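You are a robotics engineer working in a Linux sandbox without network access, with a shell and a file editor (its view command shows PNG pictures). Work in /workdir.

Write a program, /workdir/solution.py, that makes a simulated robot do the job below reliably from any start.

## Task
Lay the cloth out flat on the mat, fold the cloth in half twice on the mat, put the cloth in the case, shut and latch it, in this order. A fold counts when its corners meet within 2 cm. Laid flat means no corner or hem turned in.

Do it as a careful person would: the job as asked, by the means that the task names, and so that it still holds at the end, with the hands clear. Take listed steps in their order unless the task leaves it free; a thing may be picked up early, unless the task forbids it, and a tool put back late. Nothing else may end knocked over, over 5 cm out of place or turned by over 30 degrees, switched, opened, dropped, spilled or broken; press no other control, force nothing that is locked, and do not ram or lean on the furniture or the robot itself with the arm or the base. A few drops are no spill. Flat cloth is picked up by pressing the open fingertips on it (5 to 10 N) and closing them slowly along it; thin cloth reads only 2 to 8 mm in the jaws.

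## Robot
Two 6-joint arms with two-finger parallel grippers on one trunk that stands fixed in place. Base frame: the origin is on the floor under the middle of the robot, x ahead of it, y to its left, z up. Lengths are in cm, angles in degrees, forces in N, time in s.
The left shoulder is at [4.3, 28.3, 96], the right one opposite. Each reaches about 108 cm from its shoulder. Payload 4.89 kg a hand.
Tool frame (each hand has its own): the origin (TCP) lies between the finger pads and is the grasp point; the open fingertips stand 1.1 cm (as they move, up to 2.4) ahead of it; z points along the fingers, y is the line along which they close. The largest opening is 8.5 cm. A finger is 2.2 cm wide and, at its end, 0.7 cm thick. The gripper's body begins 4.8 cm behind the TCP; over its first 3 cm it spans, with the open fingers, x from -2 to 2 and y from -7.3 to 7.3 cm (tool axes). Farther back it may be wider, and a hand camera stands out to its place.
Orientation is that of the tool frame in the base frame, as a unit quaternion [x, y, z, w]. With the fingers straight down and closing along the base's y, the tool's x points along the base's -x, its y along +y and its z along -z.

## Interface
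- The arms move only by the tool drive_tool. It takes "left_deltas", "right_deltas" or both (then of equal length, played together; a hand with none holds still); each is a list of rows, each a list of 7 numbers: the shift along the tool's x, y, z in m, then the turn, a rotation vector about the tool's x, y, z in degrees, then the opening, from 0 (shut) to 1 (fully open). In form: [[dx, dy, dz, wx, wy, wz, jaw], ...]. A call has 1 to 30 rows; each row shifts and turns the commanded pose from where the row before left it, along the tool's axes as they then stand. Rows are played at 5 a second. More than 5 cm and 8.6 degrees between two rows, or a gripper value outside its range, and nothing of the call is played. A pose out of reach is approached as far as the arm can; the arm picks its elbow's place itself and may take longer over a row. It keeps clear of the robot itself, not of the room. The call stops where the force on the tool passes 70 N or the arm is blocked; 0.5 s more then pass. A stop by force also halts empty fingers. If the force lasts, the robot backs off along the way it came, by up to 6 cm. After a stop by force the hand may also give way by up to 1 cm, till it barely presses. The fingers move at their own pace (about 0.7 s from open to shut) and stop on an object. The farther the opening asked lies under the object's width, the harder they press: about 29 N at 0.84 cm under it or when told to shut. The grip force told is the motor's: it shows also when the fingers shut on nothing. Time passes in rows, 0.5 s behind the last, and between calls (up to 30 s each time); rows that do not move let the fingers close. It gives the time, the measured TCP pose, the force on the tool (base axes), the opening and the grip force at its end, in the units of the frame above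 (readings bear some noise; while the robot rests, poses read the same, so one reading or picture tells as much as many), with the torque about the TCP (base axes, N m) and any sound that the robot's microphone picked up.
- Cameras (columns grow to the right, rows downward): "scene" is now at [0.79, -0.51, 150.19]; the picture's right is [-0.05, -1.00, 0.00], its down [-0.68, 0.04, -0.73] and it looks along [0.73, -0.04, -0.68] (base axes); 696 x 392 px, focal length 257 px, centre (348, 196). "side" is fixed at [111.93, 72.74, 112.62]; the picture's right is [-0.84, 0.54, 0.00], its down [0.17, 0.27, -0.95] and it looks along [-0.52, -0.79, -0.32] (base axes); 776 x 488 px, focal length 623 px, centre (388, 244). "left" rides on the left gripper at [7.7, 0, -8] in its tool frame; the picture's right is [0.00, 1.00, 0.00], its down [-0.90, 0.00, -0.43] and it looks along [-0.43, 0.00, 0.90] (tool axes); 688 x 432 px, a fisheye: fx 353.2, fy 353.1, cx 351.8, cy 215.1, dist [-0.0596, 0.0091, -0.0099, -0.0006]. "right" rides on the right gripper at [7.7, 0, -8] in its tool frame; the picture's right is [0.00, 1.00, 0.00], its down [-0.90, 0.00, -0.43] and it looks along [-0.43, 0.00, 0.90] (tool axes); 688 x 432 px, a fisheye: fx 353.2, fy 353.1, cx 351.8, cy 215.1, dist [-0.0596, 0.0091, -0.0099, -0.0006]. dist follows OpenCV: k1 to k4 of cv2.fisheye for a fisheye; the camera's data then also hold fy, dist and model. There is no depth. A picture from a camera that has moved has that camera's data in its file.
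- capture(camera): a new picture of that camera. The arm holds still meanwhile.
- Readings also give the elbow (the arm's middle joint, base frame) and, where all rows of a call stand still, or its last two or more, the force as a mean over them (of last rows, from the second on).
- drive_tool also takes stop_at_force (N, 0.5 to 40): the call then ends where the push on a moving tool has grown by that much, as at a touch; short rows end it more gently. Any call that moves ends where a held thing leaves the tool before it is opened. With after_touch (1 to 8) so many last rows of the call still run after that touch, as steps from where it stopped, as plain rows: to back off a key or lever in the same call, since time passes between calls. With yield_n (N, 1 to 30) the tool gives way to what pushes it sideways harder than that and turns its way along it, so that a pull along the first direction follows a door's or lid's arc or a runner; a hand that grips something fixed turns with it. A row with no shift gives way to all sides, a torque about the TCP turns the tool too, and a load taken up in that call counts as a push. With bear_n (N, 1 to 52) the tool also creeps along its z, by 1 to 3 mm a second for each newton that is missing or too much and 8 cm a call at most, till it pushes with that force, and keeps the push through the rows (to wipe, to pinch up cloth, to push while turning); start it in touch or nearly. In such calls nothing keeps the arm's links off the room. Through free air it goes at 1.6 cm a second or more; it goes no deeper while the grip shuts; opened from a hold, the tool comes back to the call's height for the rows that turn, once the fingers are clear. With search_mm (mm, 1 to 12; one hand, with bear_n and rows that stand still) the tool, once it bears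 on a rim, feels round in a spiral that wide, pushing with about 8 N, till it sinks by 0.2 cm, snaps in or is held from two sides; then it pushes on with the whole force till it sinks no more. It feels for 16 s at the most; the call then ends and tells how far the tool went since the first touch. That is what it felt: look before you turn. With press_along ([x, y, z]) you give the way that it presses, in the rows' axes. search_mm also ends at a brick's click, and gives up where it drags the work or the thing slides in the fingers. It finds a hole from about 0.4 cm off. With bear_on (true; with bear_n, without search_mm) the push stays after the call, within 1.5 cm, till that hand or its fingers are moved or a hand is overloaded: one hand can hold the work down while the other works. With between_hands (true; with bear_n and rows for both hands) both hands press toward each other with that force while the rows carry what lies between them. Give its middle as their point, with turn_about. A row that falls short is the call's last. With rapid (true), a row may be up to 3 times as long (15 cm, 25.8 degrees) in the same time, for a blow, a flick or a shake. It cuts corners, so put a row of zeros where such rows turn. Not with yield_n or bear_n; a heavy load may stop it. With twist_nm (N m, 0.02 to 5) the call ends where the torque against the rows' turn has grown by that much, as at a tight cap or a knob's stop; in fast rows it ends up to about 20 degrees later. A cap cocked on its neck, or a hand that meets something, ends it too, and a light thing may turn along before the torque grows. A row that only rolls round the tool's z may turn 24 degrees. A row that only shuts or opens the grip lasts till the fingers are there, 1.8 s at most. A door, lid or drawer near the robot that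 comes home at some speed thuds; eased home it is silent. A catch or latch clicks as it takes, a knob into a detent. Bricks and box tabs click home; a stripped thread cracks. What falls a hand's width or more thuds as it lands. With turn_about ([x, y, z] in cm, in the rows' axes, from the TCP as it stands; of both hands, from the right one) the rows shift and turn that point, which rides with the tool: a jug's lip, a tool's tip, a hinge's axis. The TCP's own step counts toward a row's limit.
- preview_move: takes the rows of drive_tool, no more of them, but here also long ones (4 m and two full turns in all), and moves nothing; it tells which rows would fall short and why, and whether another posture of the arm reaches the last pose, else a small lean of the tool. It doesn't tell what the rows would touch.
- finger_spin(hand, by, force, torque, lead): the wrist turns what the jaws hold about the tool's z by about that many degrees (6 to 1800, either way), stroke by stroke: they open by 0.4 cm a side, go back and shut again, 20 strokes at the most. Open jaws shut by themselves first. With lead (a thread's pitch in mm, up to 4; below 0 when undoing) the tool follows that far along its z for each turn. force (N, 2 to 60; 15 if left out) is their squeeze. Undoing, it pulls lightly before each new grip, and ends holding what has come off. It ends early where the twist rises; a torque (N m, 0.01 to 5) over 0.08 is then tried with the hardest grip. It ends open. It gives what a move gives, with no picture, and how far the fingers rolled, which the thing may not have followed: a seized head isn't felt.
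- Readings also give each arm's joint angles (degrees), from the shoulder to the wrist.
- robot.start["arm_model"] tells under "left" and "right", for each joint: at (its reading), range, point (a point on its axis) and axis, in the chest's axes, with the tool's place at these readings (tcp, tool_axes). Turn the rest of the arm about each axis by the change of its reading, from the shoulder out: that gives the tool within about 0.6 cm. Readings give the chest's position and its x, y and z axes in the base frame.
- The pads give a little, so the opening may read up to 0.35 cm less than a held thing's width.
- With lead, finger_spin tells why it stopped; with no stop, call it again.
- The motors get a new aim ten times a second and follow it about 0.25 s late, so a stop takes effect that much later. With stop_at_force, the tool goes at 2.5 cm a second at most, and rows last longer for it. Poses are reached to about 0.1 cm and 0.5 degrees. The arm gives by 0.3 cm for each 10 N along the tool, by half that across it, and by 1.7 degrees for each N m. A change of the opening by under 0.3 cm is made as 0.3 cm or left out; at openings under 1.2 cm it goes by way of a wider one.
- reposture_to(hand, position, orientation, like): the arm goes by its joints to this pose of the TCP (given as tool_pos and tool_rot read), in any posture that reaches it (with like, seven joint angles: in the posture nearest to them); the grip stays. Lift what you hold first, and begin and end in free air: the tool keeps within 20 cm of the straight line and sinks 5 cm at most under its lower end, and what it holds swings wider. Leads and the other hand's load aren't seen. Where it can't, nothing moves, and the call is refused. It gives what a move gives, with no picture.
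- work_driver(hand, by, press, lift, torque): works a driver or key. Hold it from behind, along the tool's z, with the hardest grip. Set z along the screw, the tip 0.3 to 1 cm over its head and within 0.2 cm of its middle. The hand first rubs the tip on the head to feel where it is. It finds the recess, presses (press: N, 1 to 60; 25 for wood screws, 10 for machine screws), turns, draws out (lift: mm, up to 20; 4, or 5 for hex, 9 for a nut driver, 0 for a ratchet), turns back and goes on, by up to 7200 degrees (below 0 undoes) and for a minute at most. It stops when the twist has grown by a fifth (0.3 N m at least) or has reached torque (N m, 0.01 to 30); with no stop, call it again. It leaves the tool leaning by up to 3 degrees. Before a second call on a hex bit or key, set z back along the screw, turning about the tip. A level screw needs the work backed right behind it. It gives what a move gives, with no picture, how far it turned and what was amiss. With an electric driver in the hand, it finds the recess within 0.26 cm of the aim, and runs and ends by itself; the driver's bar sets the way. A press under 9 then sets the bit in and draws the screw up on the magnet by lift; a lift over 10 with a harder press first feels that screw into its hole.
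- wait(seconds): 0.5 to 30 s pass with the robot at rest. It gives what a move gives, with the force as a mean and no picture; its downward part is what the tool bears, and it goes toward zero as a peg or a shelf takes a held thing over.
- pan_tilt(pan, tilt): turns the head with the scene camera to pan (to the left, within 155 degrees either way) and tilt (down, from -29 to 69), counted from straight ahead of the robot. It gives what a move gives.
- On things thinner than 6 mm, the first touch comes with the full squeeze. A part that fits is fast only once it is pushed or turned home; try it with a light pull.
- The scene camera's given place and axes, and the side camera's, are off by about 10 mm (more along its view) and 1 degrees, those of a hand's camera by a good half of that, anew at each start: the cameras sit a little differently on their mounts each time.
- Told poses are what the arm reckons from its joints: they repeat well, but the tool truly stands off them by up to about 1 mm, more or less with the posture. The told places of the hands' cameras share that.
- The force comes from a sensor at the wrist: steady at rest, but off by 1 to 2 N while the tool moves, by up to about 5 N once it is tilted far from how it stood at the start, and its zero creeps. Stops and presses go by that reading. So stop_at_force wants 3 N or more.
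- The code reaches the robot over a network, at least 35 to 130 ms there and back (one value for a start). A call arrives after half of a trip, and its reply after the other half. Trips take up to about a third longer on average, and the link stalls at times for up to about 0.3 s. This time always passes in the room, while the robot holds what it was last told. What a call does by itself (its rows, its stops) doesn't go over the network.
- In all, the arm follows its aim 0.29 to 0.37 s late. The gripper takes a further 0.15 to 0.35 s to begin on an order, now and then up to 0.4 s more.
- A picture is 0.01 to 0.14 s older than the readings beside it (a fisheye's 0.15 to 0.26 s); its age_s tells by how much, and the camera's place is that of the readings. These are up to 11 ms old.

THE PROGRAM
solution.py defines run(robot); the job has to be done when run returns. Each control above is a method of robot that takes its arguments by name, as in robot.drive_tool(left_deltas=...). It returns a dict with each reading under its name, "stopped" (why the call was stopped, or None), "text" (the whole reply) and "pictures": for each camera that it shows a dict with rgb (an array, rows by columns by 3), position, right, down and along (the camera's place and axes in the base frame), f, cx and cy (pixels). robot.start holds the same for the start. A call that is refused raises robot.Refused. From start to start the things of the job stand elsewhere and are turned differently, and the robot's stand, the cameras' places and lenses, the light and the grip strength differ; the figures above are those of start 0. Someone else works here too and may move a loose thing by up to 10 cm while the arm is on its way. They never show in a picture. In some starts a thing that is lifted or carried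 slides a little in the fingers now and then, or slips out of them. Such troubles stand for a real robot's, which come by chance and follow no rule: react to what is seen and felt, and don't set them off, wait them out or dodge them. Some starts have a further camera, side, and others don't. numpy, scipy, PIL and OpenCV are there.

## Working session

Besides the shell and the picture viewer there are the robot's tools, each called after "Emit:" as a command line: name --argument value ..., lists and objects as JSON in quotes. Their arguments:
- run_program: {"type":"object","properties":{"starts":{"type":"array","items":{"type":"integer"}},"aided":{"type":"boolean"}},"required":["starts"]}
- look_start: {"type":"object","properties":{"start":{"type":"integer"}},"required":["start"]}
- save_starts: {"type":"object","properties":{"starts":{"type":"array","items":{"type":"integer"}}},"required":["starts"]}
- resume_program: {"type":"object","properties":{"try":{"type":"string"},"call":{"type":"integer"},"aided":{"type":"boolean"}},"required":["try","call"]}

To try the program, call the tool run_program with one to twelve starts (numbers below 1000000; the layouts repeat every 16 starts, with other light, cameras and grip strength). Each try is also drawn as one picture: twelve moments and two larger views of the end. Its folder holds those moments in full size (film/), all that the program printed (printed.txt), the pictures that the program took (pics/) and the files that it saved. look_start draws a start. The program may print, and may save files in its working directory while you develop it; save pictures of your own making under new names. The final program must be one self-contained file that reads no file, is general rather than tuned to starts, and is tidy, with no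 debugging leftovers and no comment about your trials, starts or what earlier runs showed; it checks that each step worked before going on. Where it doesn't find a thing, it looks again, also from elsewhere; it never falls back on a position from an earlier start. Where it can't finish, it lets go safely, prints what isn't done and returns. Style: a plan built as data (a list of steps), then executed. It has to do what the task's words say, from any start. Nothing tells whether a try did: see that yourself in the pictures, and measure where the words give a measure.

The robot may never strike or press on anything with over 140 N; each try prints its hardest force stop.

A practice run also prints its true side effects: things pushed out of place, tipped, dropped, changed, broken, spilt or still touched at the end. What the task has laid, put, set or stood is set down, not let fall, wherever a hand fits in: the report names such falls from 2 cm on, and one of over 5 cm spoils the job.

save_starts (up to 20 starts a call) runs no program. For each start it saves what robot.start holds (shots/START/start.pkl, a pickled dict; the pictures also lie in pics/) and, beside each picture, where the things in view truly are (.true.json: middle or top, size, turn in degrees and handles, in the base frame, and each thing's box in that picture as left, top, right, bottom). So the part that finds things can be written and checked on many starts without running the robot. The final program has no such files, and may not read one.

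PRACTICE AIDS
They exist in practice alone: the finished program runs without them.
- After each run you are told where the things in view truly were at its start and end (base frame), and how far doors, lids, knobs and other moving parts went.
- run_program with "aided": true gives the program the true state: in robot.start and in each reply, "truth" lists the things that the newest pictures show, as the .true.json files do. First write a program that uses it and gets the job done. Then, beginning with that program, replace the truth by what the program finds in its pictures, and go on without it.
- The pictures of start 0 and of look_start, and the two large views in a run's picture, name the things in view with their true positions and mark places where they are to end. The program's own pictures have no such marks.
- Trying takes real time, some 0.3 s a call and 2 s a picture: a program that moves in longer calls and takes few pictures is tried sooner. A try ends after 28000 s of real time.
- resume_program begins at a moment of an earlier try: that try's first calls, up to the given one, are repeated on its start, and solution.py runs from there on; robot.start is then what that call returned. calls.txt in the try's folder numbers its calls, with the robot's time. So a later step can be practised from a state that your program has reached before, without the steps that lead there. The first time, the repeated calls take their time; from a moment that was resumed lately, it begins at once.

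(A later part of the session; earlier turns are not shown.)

```bash
cd /workdir/dev; cat p7_spread.py p9_case.py
```

```text
# ---------------------------------------------------------------- laying the cloth out

MARGIN = 2.0                   # from the mat's near edge to the laid cloth


def near_line(job):
    return MARGIN - job.mat.size[0] / 2


def trail_out(job):
    """Hang the cloth from the left hand and trail it toward the left; give its shape and far tip."""
    hands, mat = job.hands, job.mat
    start, end = mat.place(-7, middle_line(job) - 13), mat.place(-7, middle_line(job) + 29)
    carry(job, {"left": [at_height(hands.pose("left"), mat.z + 28), pose(start, mat.z + 37, -90)]}, 18)
    hands.wait()
    carry(job, {"left": [pose(start + (0, 4), mat.z + 31, -90), pose(end - (0, 12), mat.z + 4, -90),
                         pose(end, mat.z + 1.5, -90)]}, 13)
    shape = look_at_cloth(job, end - (0, 27), ["right"])
    return shape, shape.contour[np.argmax(np.linalg.norm(shape.contour - end, axis=1))]


def lay_away(job, longest, drop):
    """Hang the cloth taut between both hands and trail it onto the table, away from the robot."""
    start, end, y = near_line(job) - 4.5, near_line(job) + drop, middle_line(job)
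    hang_abreast(job, (start, y, drop + 2, 0), min(hand_span(job), longest - 6))
    span = pull_taut(job, longest)
    carry(job, abreast(job, [(start + 3, y, drop - 4, 0), (end - 7, y, 4, 0), (end, y, 1.5, 0)], span), 10)


def lay_toward(job):
    """Hang the cloth by the hem that is held and trail it onto the mat, toward the robot."""
    hem, side, y = near_line(job), job.side, middle_line(job) / 8
    hang_abreast(job, (hem + side + 5, y, side + 0.5, 20), hand_span(job))
    span = pull_taut(job, max(side - 2, hand_span(job) + 0.5))
    carry(job, abreast(job, [(hem + side, y, side - 6, 25), (hem + 10, y, 4.5, 42), (hem + 2, y, 1.3, 48)], span), 9)
    slip_off(job, -heading(job.mat.yaw), *HANDS)


def lay_on_mat(job):
    """Lift the cloth clear, however it is held, trail it onto the mat and let go."""
    hands, held = job.hands, job.hands.busy()
    now = {hand: hands.pose(hand) for hand in held}
    shift = job.mat.place(-8, middle_line(job)) - np.mean([step[:2] for step in now.values()], axis=0)
    hands.go({hand: [at_height(step, job.safe_z + 4), *(
        pose(step[:2] + shift + (ahead, 0), job.mat.z + height, step[3], step[4:] / 2)
        for ahead, height in ((0, 33), (3, 22), (12, 4)))] for hand, step in now.items()})
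    let_go(job, *held)
    job.rise(*held)


def fetch(job, shape):
    """Bring back a cloth that lies far to the right or in the case, by a spot that is clear of the walls."""
    walls = np.abs(outside_hull(shape.points, job.case.box_corners()[:, :2]))
    depths = cv2.distanceTransform(shape.mask.astype(np.uint8), cv2.DIST_L2, 3)[shape.mask] * shape.grid.cell
    point = shape.points[np.argmax(np.minimum(walls - 3, depths))]
    grip = Grip(job, "right", point, heading(job.case.yaw + 90), facing=wrap(job.case.yaw - 180))
    if grip.yaw is None:
        raise Trouble("the cloth is out of reach")
    job.rest("left")
    job.travel({"right": shifted(grip.stance(grip.width), z=10)}, {"right": grip.width})
    if not close_grips(job, {"right": grip}):
        raise Trouble("the fingers did not get hold of the cloth")
    lay_on_mat(job)


def first_tip(job, shape):
    """A tip that the left hand can pinch; after a setback, another one."""
    tips = [tip for tip in shape.tips()
            if job.mat.local(tip)[0] > job.brink + 2 and pinch_at(job, "left", tip, shape.inward(tip))]
    if tips:
        return tips[job.setbacks % min(len(tips), 3)]
    return shape.contour[np.argmin(np.linalg.norm(shape.contour - job.hands.arm["left"].base[:2], axis=1))]


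def open_up(job, shape):
    """From a heap to a cloth that lies open, with a free hem toward the robot.

    Trailed from any point, the cloth's far tip is a corner; trailed from that, the opposite one.
    Held at these two and trailed again, it is a triangle whose apex is a neighbour of both.
    """
    hands = job.hands
    tip = first_tip(job, shape)
    for enough in (0.87, 0.85, 0.75):
        job.rest("right")
        take_tip(job, "left", shape, tip)
        shape, tip = trail_out(job)
        DBG.log("LENGTH", round(distance(tip, hands.pose("left")[:2]), 1))  #DBG
        if distance(tip, hands.pose("left")[:2]) > enough * job.side:
            break
        let_go(job, "left")
    else:
        raise Trouble("no corner of the cloth came free")
    take_tip(job, "right", shape, tip)
    lay_away(job, 1.3 * job.side, 0.82 * job.side)
    let_go(job, "left")
    held = hands.pose("right")[:2]
    shape = look_at_cloth(job, held + (-10, 17), ["left"])
    apex = shape.contour[np.argmin(shape.contour[:, 0])]
    if shape.area < 0.75 * job.side ** 2 and distance(apex, held) > 0.62 * job.side:
        carry(job, {"right": pose(held, job.mat.z + 1.5, hands.pose("right")[3], (0, 22))})    # room for the other wrist
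        take_tip(job, "left", shape, apex, thickest=0.275)
        lay_away(job, job.side - 2, job.side - 2)
        let_go(job, "left")
    let_go(job, "right")


def near_hem(job, shape):
    """The left and right ends of a long, straight stretch of outline that faces the robot, or None."""
    left, right = shape.corners()[[0, 3]]
    along, offsets = unit(left - right) * np.sign(left[1] - right[1]), shape.contour - right
    ways = offsets[np.abs(offsets @ across(along)) < 1.8] @ along
    if not len(ways) or not 0.75 * job.side < np.ptp(ways) < job.side + 3:
        return None
    ends = right + np.outer([ways.max(), ways.min()], along)
    DBG.log("hem?", ends.ravel(), round(distance(*ends), 1), "bulge", round(shape.gaps(np.linspace(*ends, 20)).max(), 1))  #DBG
    on_table = job.mat.local(ends)[:, 0].min() > job.brink + 0.3
    return ends if on_table and shape.gaps(np.linspace(*ends, 20)).max() < 2.5 else None


def blunt_corners(job, shape):
    """Corners of an open cloth that are turned in a little: each one's place, way inward and depth."""
    corners = shape.corners()
    sides = side_lengths(corners)
    whole = np.abs(sides - job.side) < 1.8
    square = whole[3] and np.abs(outside_hull(shape.contour, corners)).mean() < 0.5
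    return [(corner, unit(corners[index - 2] - corner), gap)
            for index, (corner, gap) in enumerate(zip(corners, shape.gaps(corners)))
            if BLUNT < gap < 3 and square and (whole.all() or index in (0, 3))]


def spread_cloth(job):
    """Lay the cloth out flat on the mat."""
    shape = current_shape(job)
    done = []
    while not lies_flat(job, shape, leniency=1 + 0.1 * max(len(done) - 4, 0)):
        if len(done) > 14:
            raise Trouble("the cloth would not lie flat")
        layings = [deed for deed in done if deed != "ironed"]
        openness = shape.area / job.side ** 2
        hem = near_hem(job, shape) if openness > (0.56 if "opened" in layings[-2:] or not done else 0.75) else None
        blunt = blunt_corners(job, shape) if openness > 0.9 else []
        tucked = done[-1:] == ["ironed"] and any(inward[0] > 0 for _, inward, _ in blunt)
        DBG.log("CHOOSE", done, round(openness, 2), hem is not None, len(blunt))  #DBG
        if distance(shape.middle, job.case.centre) < 20 or shape.middle[1] < -32:
            fetch(job, shape)
            done.append("fetched")
        elif hem is None or (job.retries > 1 and not done):
            open_up(job, shape)
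            done.append("opened")
        elif blunt and done[-1:] != ["ironed"]:
            for corner, inward, gap in blunt:
                hand = "left" if inward[1] < 0 else "right"
                job.rest(OTHER[hand])
                iron(job, {hand: (corner, inward)}, min(2 * gap + 2.5, 7))
            done.append("ironed")
        elif distance(*hem) > job.side - 2 and layings[-2:] != ["toward", "toward"] and not tucked:
            take_hem(job, shape, hem)
            lay_toward(job)
            done.append("toward")
        else:
            take_hem(job, shape, hem, HEM_INSET if distance(*hem) > job.side - 2 else min(4.0, (distance(*hem) - 16) / 2))
            lay_away(job, job.side - 2, job.side - 2)
            let_go(job, *HANDS)
            done.append("away")
        shape = look_at_cloth(job, job.mat.place(-3, middle_line(job) / 2))
    job.side, job.shape = side_lengths(shape.corners()).mean(), shape


# ---------------------------------------------------------------- handling the case

def case_is_in_place(job):
    """Whether the right hand's camera shows the case where it was last seen."""
    view = job.eyes.look("right")[0]
    rays = case_outline(view)
    share = np.mean(np.abs(case_misfit(job.case, [(view, rays)])) < 0.8) if len(rays) > 20 else 0.0
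    DBG.log("in place?", round(share, 2), len(rays))  #DBG
    if share < 0.6: DBG.save("moved", view.picture["rgb"][:, :, ::-1])  #DBG
    return share >= 0.5


def check_case_in_place(job):
    if not case_is_in_place(job):
        raise Trouble("the case has been moved")


def carrying_route(job, goal):
    """Poses of the right hand, on a side wall, that take the case from its place to a goal."""
    case, arm = job.case, job.hands.arm["right"]
    turn = wrap(goal.yaw - case.yaw)
    options = []
    for turn in (turn, turn - np.copysign(360, turn)):
        shares = np.linspace(0, 1, 3 + int(abs(turn) / 15))
        cases = [replace(case, centre=case.centre + share * (goal.centre - case.centre), yaw=case.yaw + share * turn)
                 for share in shares]
        for wall in (-1, 1):
            for front, flip in ((-1.0, 180), (1.0, 0)):
                route = [pose(stage.place(front, wall * (CASE_HALF - 0.15)), case.z + 3.0,
                              wrap(case.yaw + flip) + share * turn) for stage, share in zip(cases, shares)]
                if arm.can_follow(route):
                    room = min(arm.clearance(shifted(step, z=up), stage.lid_surface())
                               for step, stage in zip(route, cases) for up in (0, 6, 12))
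                    options.append((min(room, 3) - abs(turn) / 200, room, route))
    DBG.log("carry options", [round(o[1], 1) for o in options])  #DBG
    if not options or max(option[1] for option in options) < 0:
        return None
    return max(options, key=lambda option: option[0])[2]


def move_case(job, goal):
    """Carry the open case by a side wall, just clear of the table, and set it down at the goal."""
    hands = job.hands
    for _ in range(4):
        if distance(job.case.centre, goal.centre) < 2.5 and abs(wrap(job.case.yaw - goal.yaw)) < 12:
            return
        halfway = replace(goal, yaw=job.case.yaw + wrap(goal.yaw - job.case.yaw) / 2)
        stage, route = next(((stage, route) for stage in (goal, halfway) if (route := carrying_route(job, stage))),
                            (None, None))
        if route is None:
            raise Trouble("the hand cannot take the case")
        job.travel({"right": shifted(route[0], z=9)}, {"right": 5.0})
        check_case_in_place(job)
        hands.go({"right": shifted(route[0], z=4)}, openings={"right": 3.0})
        if hands.touch({"right": route[0]}, 5.0):
            raise Trouble("the fingers met the case's rim")
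        job.home = job.home or job.case
        hands.set_opening({"right": 0})
        hands.go({"right": shifted(route[0], z=0.9)}, 4)
        if hands.holds("right"):
            hands.go({"right": [shifted(step, z=0.9) for step in route[1:]]}, 10)
            hands.touch({"right": route[-1]}, 8.0)
            job.case = replace(job.case, centre=stage.centre, yaw=stage.yaw)
        hands.set_opening({"right": 3.0})
        find_case(job)
    raise Trouble("the case did not get to its place")


def clear_mat(job):
    """Set the case aside, its lid turned away, so that the hands have room over the mat."""
    job.rest("left")
    find_case(job)
    move_case(job, replace(job.case, centre=job.mat.place(-5, -45), yaw=job.mat.yaw + 90))


def return_case(job):
    """Put the case back where it stood."""
    job.rest("left")
    find_case(job, free_lid=True)
    move_case(job, job.home or job.case)


LID_GAP = 2.8                  # the jaws' opening round the lid


def lid_route(case, corner, swing, flip):
    """Poses with the jaws loosely round a front corner of the lid, from open to nearly shut.

    The hand leans ever more toward the given side, so that the lid rests on the lower finger.
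    """
    outward = heading(case.yaw + corner * swing)
    route = []
    for angle in np.linspace(case.lid - 3.5, 3, 12):
        lean = np.radians(np.clip(92 - angle, 0, 48))
        along = np.append(-np.sin(lean) * outward, -np.cos(lean))
        spot = case.on_lid(LID_LENGTH - 1.4, corner * (CASE_HALF - 1.4), 0, angle)
        normal = case.on_lid(0, 0, 1, angle) - case.on_lid(0, 0, 0, angle)
        closing = unit(normal - (normal @ along) * along)
        axes = np.column_stack([np.cross(flip * closing, along), flip * closing, along])
        route.append(pose_of(spot + closing * LID_GAP / 2 - TIP * along, axes))
    route = np.array(route)
    route[:, 3] = np.degrees(np.unwrap(np.radians(route[:, 3])))
    return [*route, shifted(route[-1], *(3.5 * outward))]


def shut_lid(job):
    """Tip the lid over and ease it down."""
    hands = job.hands
    find_case(job, free_lid=True)
    if job.case.lid > 70:
        routes = (lid_route(job.case, corner, swing, flip)
                  for swing in (0, 45, 90, 120) for corner in (-1, 1) for flip in (-1, 1))
        route = next(filter(hands.arm["right"].can_follow, routes), None)
        if route is None:
            raise Trouble("the lid is out of reach")
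        job.travel({"right": shifted(route[0], z=5)}, {"right": LID_GAP})
        check_case_in_place(job)
        if hands.touch({"right": route[0]}):
            raise Trouble("the fingers met the lid's edge")
        hands.go({"right": route[1:-2]}, 10)
        hands.go({"right": route[-2:]}, 3)
        DBG.log("lid sounds", hands.heard("thud"))  #DBG
        job.case = replace(job.case, lid=0.0)
        find_case(job, free_lid=True)
    if job.case.lid > 5:
        raise Trouble("the lid is not shut")
    job.case = replace(job.case, lid=0.0)


def latch_is_shut(job):
    """Whether, seen from above, the yellow latch lies flat against the case's front."""
    case = job.case
    point = case.place(LATCH_FRONT + 1)[:2]
    yaw = wrap(case.yaw - 90, 180)
    job.travel({"right": job.view_pose(point, 18, yaw)}, {"right": FULL_OPENING})
    view = job.eyes.look("right")[0]
    grid = Grid(point, 10, 0.1)
    yellow = grid.points[largest_patch(view.from_above(grid, case.z + LATCH_HEIGHT + 1) == YELLOW)]
    if len(yellow) < 50:
        raise Trouble("the latch is not where it was")
    reach = np.percentile((yellow - case.centre) @ heading(case.yaw), 99)
    DBG.log("latch reach", round(reach, 2), DBG.truth.get("case latch", {}).get("now")); DBG.top("latch", grid, case.z + LATCH_HEIGHT + 1, [view])  #DBG
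    return reach < LATCH_FRONT + LATCH_LENGTH / 2


def shut_latch(job):
    """Sweep the shut fingers up along the latch's tip until it clicks home."""
    hands, arm = job.hands, job.hands.arm["right"]
    if latch_is_shut(job):
        return
    case = job.case
    yaw = wrap(case.yaw, 180)
    start = arm.within_reach(pose(case.place(LATCH_FRONT + LATCH_LENGTH + 2.4), case.z + 0.9, yaw), heading(yaw))
    start[:2] += 2 * np.radians(start[4:])
    inward = -heading(case.yaw)
    job.travel({"right": shifted(start, *-inward, z=8)}, {"right": 0})
    check_case_in_place(job)
    hands.go({"right": [shifted(start, *-inward), start]}, 6)
    hands.trace({"right": [shifted(start, *(3.8 * inward), z=3.9)]}, 2)
    DBG.log("click", hands.heard("click"))  #DBG
    hands.go({"right": shifted(start, z=7)}, 8)
    find_case(job)
    if not latch_is_shut(job):
        raise Trouble("the latch did not take")


# ---------------------------------------------------------------- the plan

def withdraw(job):
    job.rest(*HANDS)


PLAN = [
    # what is to be done, how, and from which step to go on after a setback
    ("find the mat", survey_mat, survey_mat),
    ("find the table's edge", survey_brink, survey_brink),
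    ("make room on the mat", clear_mat, clear_mat),
    ("lay the cloth out flat", spread_cloth, spread_cloth),
    ("fold the cloth once", fold_first, spread_cloth),
    ("fold the cloth again", fold_second, spread_cloth),
    ("put the cloth in the case", stow_cloth, spread_cloth),
    ("put the case back", return_case, return_case),
    ("shut the lid", shut_lid, shut_lid),
    ("latch the lid", shut_latch, shut_lid),
    ("bring the hands clear", withdraw, withdraw),
]
MOST_SETBACKS = 12


def release_safely(job):
    """Bring the free hands clear, lay whatever is still held on the mat, and let go."""
    hands = job.hands
    for order in (-1, 1, -1):
        try:
            for hand in sorted(set(HANDS) - set(hands.busy()), key=lambda hand: order * hands.pose(hand)[2]):
                job.rest(hand)
            if hands.busy():
                lay_on_mat(job)
            return
        except (Trouble, job.robot.Refused) as trouble:
            print(f"While letting go: {trouble}.")
            DBG.log("RELEASE", trouble)  #DBG


def execute(job, index=0):
    """Work through the plan; after a setback, go on from the step that mends it."""
    actions = [action for _, action, _ in PLAN]
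    while index < len(PLAN):
        name, action, mending = PLAN[index]
        DBG.state(job, str(index)); DBG.log("STEP", name)  #DBG
        if DBG.stop(index): return  #DBG
        try:
            action(job)
            index, job.retries = index + 1, 0
            index = DBG.next(index)  #DBG
        except (Trouble, job.robot.Refused) as trouble:
            print(f"Setback in '{name}': {trouble}.")
            DBG.log("TROUBLE", trouble)  #DBG
            job.setbacks += 1
            job.retries += 1
            index = actions.index(mending)
            release_safely(job)
            if job.setbacks > MOST_SETBACKS:
                print("Not done: " + "; ".join(name for name, _, _ in PLAN[index:]) + ".")
                return
            if DBG.give_up(job.setbacks): return  #DBG
    DBG.cloth("end")  #DBG
    print("The cloth is folded and in the case, which is shut and latched.")


def run(robot):
    robot = DBG.wrap(robot)  #DBG
    execute(Job(robot))
```

```bash
cd /workdir/dev; cat dbg.py e54.py build.py off.py; cat /tmp/st1.py
```

```text
import os, pickle, time
np.set_printoptions(precision=2, suppress=True, linewidth=200)
class TimeUp(Exception): pass
def pick():
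    for i in range(999):
        try: os.close(os.open('/tmp/lock%d'%i,os.O_CREAT|os.O_EXCL)); return i
        except FileExistsError: pass
class _Debug:
    def __init__(s): s.f=None; s.n=0; s.views=[]; s.t=0; s.truth={}; s.t0=time.time(); s.calls=0
    def log(s,*a):
        if s.f is None: s.f=open('log.txt','w')
        print('[%d %.0fs]'%(s.calls,s.t),*a,file=s.f,flush=True)
    def drive(s,h,opt):
        r=h.reading; s.t=r['time_s']
        extra=[l for l in r['text'].split('\n') if any(w in l for w in ('sound','heard','click','thud','short'))]
        s.log('  drive',opt or '',' | '.join('%s %s w%.2f F%s'%(k[0],np.round(h.pose(k),1),h.width(k),np.round(h.force(k),1)) for k in HANDS),(r['stopped'] or '')[:90],extra or '')
    def view(s,v):
        s.log('  view',v.camera,len(s.views)); s.views.append(v)
        if len(s.views)>12: s.views[-13]=None
        pickle.dump((v.camera,v.picture,v.tool_axes,v.position,v.axes,dict(s.truth)),open('view%03d.pkl'%(len(s.views)-1),'wb')) if s.keep else None
    keep=False
    def store(s,name,job,views):
        pickle.dump(dict(views=[(v.camera,v.picture,v.tool_axes,v.position,v.axes,v.kinds) for v in views],truth=dict(s.truth),mat=dict(job.mat.__dict__),case=dict(job.case.__dict__),side=job.side,brink=job.brink),open('%s_%d.pkl'%(name,s.calls),'wb'))
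    def wrap(s,robot):
        class W:
            def __getattr__(w,k):
                a=getattr(robot,k)
                if k in('start','Refused'): return a
                def f(**kw):
                    if s.t>s.limit: s.log('TIME LIMIT'); raise TimeUp()
                    r=a(**kw); s.calls+=1
                    for t in r.get('truth') or []: s.truth.setdefault(t['name'],{}).update(t)
                    return r
                return f
        for t in robot.start.get('truth') or []: s.truth.setdefault(t['name'],{}).update(t)
        return W()
    def cloth(s,tag=''):
        t=s.truth.get('cloth')
        if t: s.log('TRUE cloth',tag,t['own_corners'],'top',t['top_z'],s.gaps())
    def gaps(s):
        t=s.truth.get('cloth')
        if not t: return ''
        K=np.array(t['own_corners']); return 'd01,12,23,30,02,13=%s open %.2f'%(np.round([distance(K[a],K[b]) for a,b in((0,1),(1,2),(2,3),(3,0),(0,2),(1,3))],1),t['lies_open'])
    def save(s,name,img):
        s.n+=1; cv2.imwrite('d%03d_%s.jpg'%(s.n,name),img); s.log('  saved d%03d_%s'%(s.n,name))
    def top(s,name,grid,z,views,marks=(),lines=()):
        ims=[]
        for v in views:
            im=v.from_above(grid,z,np.ascontiguousarray(v.picture['rgb'][:,:,::-1]))
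            px=lambda p:tuple(int(round(x)) for x in ((np.asarray(p[:2])-grid.origin)/grid.cell)[::-1])
            for l in lines: cv2.polylines(im,[np.array([px(p) for p in l])],True,(255,255,255),1)
            t=s.truth.get('cloth')
            if t:
                for p in t['own_corners']: cv2.circle(im,px(p),4,(0,255,0),1)
            for p in marks: cv2.drawMarker(im,px(p),(0,0,255),cv2.MARKER_CROSS,9,1)
            ims.append(im[::-1,::-1])
        s.save(name,np.hstack(ims))
    stop_at=99; most=99; limit=1e9
    loop=False
    def next(s,i): return 3 if s.loop and i==7 else i
    def stop(s,i): return i>=s.stop_at
    def give_up(s,n): return n>=s.most
    def photo(s,job,cam=None):
        if cam: im=job.robot.capture(camera=cam)['pictures'][cam]['rgb'][60:,100:600,::-1]
        else:
            try:
                p=job.robot.capture(camera='side')['pictures']['side']; v=View('side',p); c=np.array(s.truth['cloth']['centre']) if 'cloth' in s.truth else np.append(job.mat.centre,80)
                x,y=np.clip(v.pixels(c).astype(int),(130,130),(640,355)); im=p['rgb'][y-130:y+130,x-130:x+130,::-1]
            except Exception: im=job.robot.capture(camera='scene')['pictures']['scene']['rgb'][20:320,190:500,::-1]
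        s.save('photo',np.ascontiguousarray(im))
    def state(s,job,name):
        d={k:v for k,v in job.__dict__.items() if k not in('robot','hands','eyes','shape')}
        for k in('mat','case','home'):
            if d.get(k) is not None: d[k]=dict(d[k].__dict__)
        pickle.dump(dict(d=d,cast=job.eyes.cast,error=job.eyes.error,model=job.robot.start['arm_model'],opening=job.hands.opening,empty=job.hands.empty,calls=s.calls),open('state_%s_%d.pkl'%(name,s.calls),'wb'))
    def load(s,robot,path):
        st=pickle.load(open(path,'rb')); robot.start['arm_model']=st['model']; s.calls=st['calls']
        if 'left_tool_pos' not in robot.start: robot.start.update(robot.wait(seconds=.5))
        job=Job(robot); job.__dict__.update(st['d'])
        for k,c in(('mat',Mat),('case',Case),('home',Case)):
            if st['d'].get(k) is not None: setattr(job,k,c(**st['d'][k]))
        job.eyes.cast,job.eyes.error=st['cast'],st['error']; job.hands.opening=st['opening']; job.hands.empty=st['empty']
        return job
DBG=_Debug()


def run(robot):
    DBG.limit=1100; DBG.loop=True
    try: execute(Job(DBG.wrap(robot)))
    except TimeUp: print('time up')
import sys,glob,os
os.chdir('/workdir/dev')
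final=sys.argv[1]=='final'
parts=sorted(glob.glob('p[0-9]_*.py'))
src=[open(p).read() for p in parts]
if final:
    out=''.join(l for l in ''.join(src).splitlines(True) if '#DBG' not in l).rstrip()+'\n'
    assert 'DBG' not in out
else:
    out=src[0]+open('dbg.py').read()+''.join(src[1:])+'\n'+(open(sys.argv[1]).read() if sys.argv[1]!='lib' else '')
compile(out,'s','exec')
open('/workdir/dev/lib.py' if sys.argv[1]=='lib' else '/workdir/solution.py','w').write(out)
import sys; sys.path.insert(0,'/workdir/dev')
from lib import *
import glob,json
from types import SimpleNamespace
pal=np.array([[0,0,0],[90,90,90],[60,100,160],[200,80,30],[0,230,255],[150,160,0]],np.uint8)
def offjob(path):
    st=pickle.load(open(path,'rb')); j=SimpleNamespace(**st['d']); j.st=st
    for k,c in(('mat',Mat),('case',Case),('home',Case)):
        if st['d'].get(k) is not None: setattr(j,k,c(**st['d'][k]))
    return j
def offview(job,f):
    cam=f.split('_')[-1][:-4]; p=json.load(open(f[:-4]+'.json')); p['rgb']=cv2.imread(f)[:,:,::-1]
    A=np.column_stack([p[k] for k in('right','down','along')]); B=np.array([[0,1,0],[-.903,0,-.43],[-.43,0,.903]]).T
    v=View(cam,p,A@B.T if cam in HANDS else None); v.mount(job.st['error'][cam]); v.kinds=classify(p['rgb'],job.st['cast'][cam]); return v
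def picmap(d):
    import os
    calls=[int(l.split()[0]) for l in open(d+'/calls.txt') if 'capture' in l]
    pics=sorted((p for p in glob.glob(d+'/pics/*.png') if not os.path.basename(p).startswith('000_')),key=lambda p:int(os.path.basename(p).split('_')[0]))
    if len(calls)!=len(pics): print('mismatch',d,len(calls),len(pics))
    return dict(zip(calls,pics))
import sys; sys.path.insert(0,'/workdir/dev')
from off import *
import re,os
from ast import literal_eval as L
rows=[]
for run in sys.argv[1].split(','):
  for d in sorted(glob.glob('/workdir/runs/'+run+'_*')):
    sts=sorted(glob.glob(d+'/state_3_*.pkl'))
    if not sts: continue
    job=offjob(sts[0]); pics=picmap(d)
    views=[]
    for l in open(d+'/log.txt'):
        m=re.match(r'\[(\d+) .*?view (\w+)',l)
        if m: views.append((int(m[1]),m[2]))
        m=re.search(r'TRUE cloth look (\[\[.*?\]\]).*open (\S+)',l)
        if m and float(m[2])>0.96 and {v[1] for v in views[-2:]}=={'left','right'}:
            K=np.array(L(m[1]))
            fs=[pics.get(v[0],'') for v in views[-2:]]
            if not all(map(os.path.exists,fs)): continue
            vs=[offview(job,f) for f in fs]
            g=Grid(K[:,:2].mean(0),40,0.1); both=Shape(job,vs,g); C=both.corners(); one=[Shape(job,[v],g) for v in vs]
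            for i in range(4):
                t=K[np.argmin(np.linalg.norm(K[:,:2]-C[i],axis=1))]; w=unit(C[i]-C[i-2])
                s=[((o.contour-C[i])@w).max() for o in one]; k=[(C[i]-v.position[:2])@w/(v.position[2]-74.4) for v in vs]
                rows.append((i,t[2]-74.3,(t[:2]-C[i])@w,(s[0]-s[1])/(k[0]-k[1]),both.gaps(C)[i],*s))
R=np.array(rows); np.save('/tmp/st1.npy',R)
for i in range(4):
    r=R[R[:,0]==i]; print('corner',i,len(r))
    lo=r[r[:,1]<0.4]; print('  low: zest mean %.2f sd %.2f max %.2f  gap mean %.2f sd %.2f'%(lo[:,3].mean(),lo[:,3].std(),lo[:,3].max(),lo[:,4].mean(),lo[:,4].std()))
    for x in sorted(r[r[:,1]>0.75].tolist(),key=lambda x:x[1]): print('   z %.1f inset %.1f zest %.2f gap %.2f'%tuple(x[1:5]))
```

```bash
cd /workdir; cat /tmp/an18.py; for r in 101 102 103; do python3 /tmp/an18.py $r; done 2>&1 | cut -c1-200
```

```text
import re,sys,glob,numpy as np
from ast import literal_eval as L
print('per corner (NR, FR, NL, FL): flat z | outward flare, sideways shortfall')
for run in sys.argv[1].split(','):
  for d in sorted(glob.glob('runs/'+run+'_*')):
    hist='';last=None;hx=None;o=None
    for l in open(d+'/log.txt'):
        if 'STEP lay' in l: hist=''; pin={}
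        if 'GRIP' in l and 'gripK' in dir() : pass
        m=re.search(r'CHOOSE (\[.*?\])',l)
        if m: hist=''.join(x[0] for x in L(m[1]))+'+'
        m=re.search(r'drive.*l \[\s*(\S+)\s+(\S+)\s+(\S+).*r \[\s*(\S+)\s+(\S+)',l)
        if m:
            try: hx=(float(m[1]),float(m[2]),float(m[4]),float(m[5]))
            except: pass
        m=re.search(r'TRUE cloth (.*?) (\[\[.*?\]\])',l)
        if not m: continue
        K=np.array(L(m[2])); t=m[1]
        if t=='pinched':
            left=np.argsort(-K[:,1])[:2]; right=np.argsort(-K[:,1])[2:]
            o=[*right[np.argsort(K[right,0])],*left[np.argsort(K[left,0])]]; flat=last[o]
        if t=='before comb' and o is not None:
            P=K[o]; x=(hx[0]+hx[2])/2; y=(hx[1]+hx[3])/2
            fl=(P[:,0]-x)*[-1,1,-1,1]; sh=13.7-np.abs(P[:,1]-y)
            print('%-8s %-9s'%(run+'/'+d.split('start')[1],hist),' | '.join('%4.1f %4.1f %4.1f'%(flat[i,2]-74.3,fl[i],sh[i]) for i in range(4)))
        last=K
per corner (NR, FR, NL, FL): flat z | outward flare, sideways shortfall
per corner (NR, FR, NL, FL): flat z | outward flare, sideways shortfall
102/80   o+         0.0 -0.2  0.3 |  0.0  0.7  0.3 |  0.0  0.6 -0.3 |  0.0  0.4 -0.1
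102/80   fo+        0.0 -0.1  0.0 |  0.0  0.1  0.0 |  0.0 -0.2 -0.2 |  0.6  0.5  0.5
102/81   oot+       0.0 -0.4  0.1 |  0.0  0.4  0.2 |  0.9 -0.5  0.4 |  0.0  1.7  0.1
102/82   o+         0.2  0.7  0.4 |  0.0 -0.3 -0.1 |  0.0 -0.4 -0.2 |  0.4  2.2  1.4
102/83   oooait+    0.0 -0.1 -0.5 |  0.0  0.4  0.5 |  0.8 -0.1  0.8 |  0.0  0.8 -0.3
102/84   o+         0.0  0.9  0.3 |  0.7  2.4  0.0 |  0.0 -0.0 -0.7 |  0.0  3.3  1.5
102/85   o+         0.5 -0.5 -0.1 |  0.1  1.2  0.7 |  0.0  0.2  0.0 |  0.0  1.5  0.6
102/85   oi+        0.0  1.1  0.0 |  1.4  2.0  0.6 |  0.3  0.6  0.0 |  0.7  0.2  0.2
102/86   oti+       0.0 -0.3 -0.2 |  0.8  1.9  0.7 |  0.0 -1.1  0.3 |  2.4  1.9  0.4
102/86   ot+        0.9  0.9  0.3 |  0.9  1.5  0.1 |  0.0  1.1 -0.2 |  0.0  0.9  0.8
102/87   o+         0.1  0.5  0.1 |  0.0  0.3  0.0 |  0.2  0.3 -0.4 |  0.8  2.7  1.2
102/87   fo+        0.0 -0.2  0.4 |  0.0  0.3 -0.1 |  0.6 -0.1  0.1 |  0.0  0.4  0.8
102/89   ot+        0.6  0.7  0.5 |  0.5  1.1 -0.3 |  0.5 -0.1 -0.6 |  0.7  3.6  1.5
102/90   oo+        0.6  0.5  0.3 |  0.0  1.1 -0.5 |  0.0 -1.1 -0.2 |  0.0  1.1  0.5
102/92   oot+       0.0 -0.7 -0.1 |  0.0  1.0  0.5 |  0.0  0.5 -0.1 |  0.0  0.2 -0.1
per corner (NR, FR, NL, FL): flat z | outward flare, sideways shortfall
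103/100  o+         0.1  0.1  0.2 |  0.0  0.5  0.0 |  0.0 -1.0 -0.5 |  0.0  3.2  1.4
103/101  o+         0.0  0.2  0.5 |  0.0  1.2  0.1 |  0.0 -0.1 -0.3 |  0.0  1.6  0.4
103/101  ooaia+     1.5  1.8  0.7 |  0.0 -0.3  0.3 |  0.0 -0.7 -0.2 |  0.3  1.0  0.1
103/103  o+         0.0  0.2 -0.1 |  0.0 -0.0 -0.1 |  0.1  1.2  0.1 |  0.1  1.2  0.3
103/104  o+         0.2  1.0  0.6 |  0.0  0.7 -0.4 |  0.0 -0.8 -0.3 |  0.0  2.8  1.1
103/106  ot+        0.5  0.5  0.1 |  0.0  1.3 -0.1 |  0.0  0.2  0.0 |  0.5  1.6  0.9
103/106  foait+     0.0 -1.1  0.0 |  0.0  1.4  0.5 |  0.0 -0.0  0.9 |  0.0  1.5 -0.2
103/107  o+         0.1  0.4  0.1 |  1.5  1.5  0.4 |  0.0 -0.6 -0.1 |  0.0  1.3  1.0
103/107  fo+        0.4  1.1  0.2 |  0.0 -0.4  0.5 |  0.1  0.8 -0.2 |  0.0  0.4  0.6
103/108  oo+        0.0  1.2  0.1 |  1.0  1.9  0.7 |  0.0  1.4 -0.1 |  0.0  0.1 -0.1
103/108  fo+        0.0 -0.2  0.8 |  0.2  1.6 -0.4 |  0.0  0.1 -0.7 |  0.0  2.4  1.2
103/111  o+         0.0  0.1  0.4 |  0.0  1.5  0.1 |  0.0 -1.1 -0.4 |  0.3  2.5  0.3
103/96   o+         0.0 -0.2  0.7 |  0.0  0.2  0.3 |  0.0  0.0 -0.5 |  0.0  1.7  0.1
103/96   fotia+     0.0 -1.0  0.1 |  0.0  1.2 -0.2 |  0.0  0.7 -0.1 |  1.3  2.1  0.6
103/97   +          0.0 -0.6 -0.2 |  0.0  1.0  0.3 |  0.0  0.4 -0.1 |  0.0  1.0 -0.4
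103/97   fo+        0.1  0.8  0.1 |  0.0  0.9  0.8 |  0.0 -0.7  0.2 |  0.0  0.7 -0.2
103/98   o+         1.6  1.5  0.9 |  0.4  0.7 -0.2 |  0.0 -0.8  0.2 |  0.7  3.1  0.9
103/99   ottai+     0.9  0.9  0.4 |  0.9  0.7  0.1 |  0.0 -0.7 -0.4 |  1.7  2.3  1.4
```

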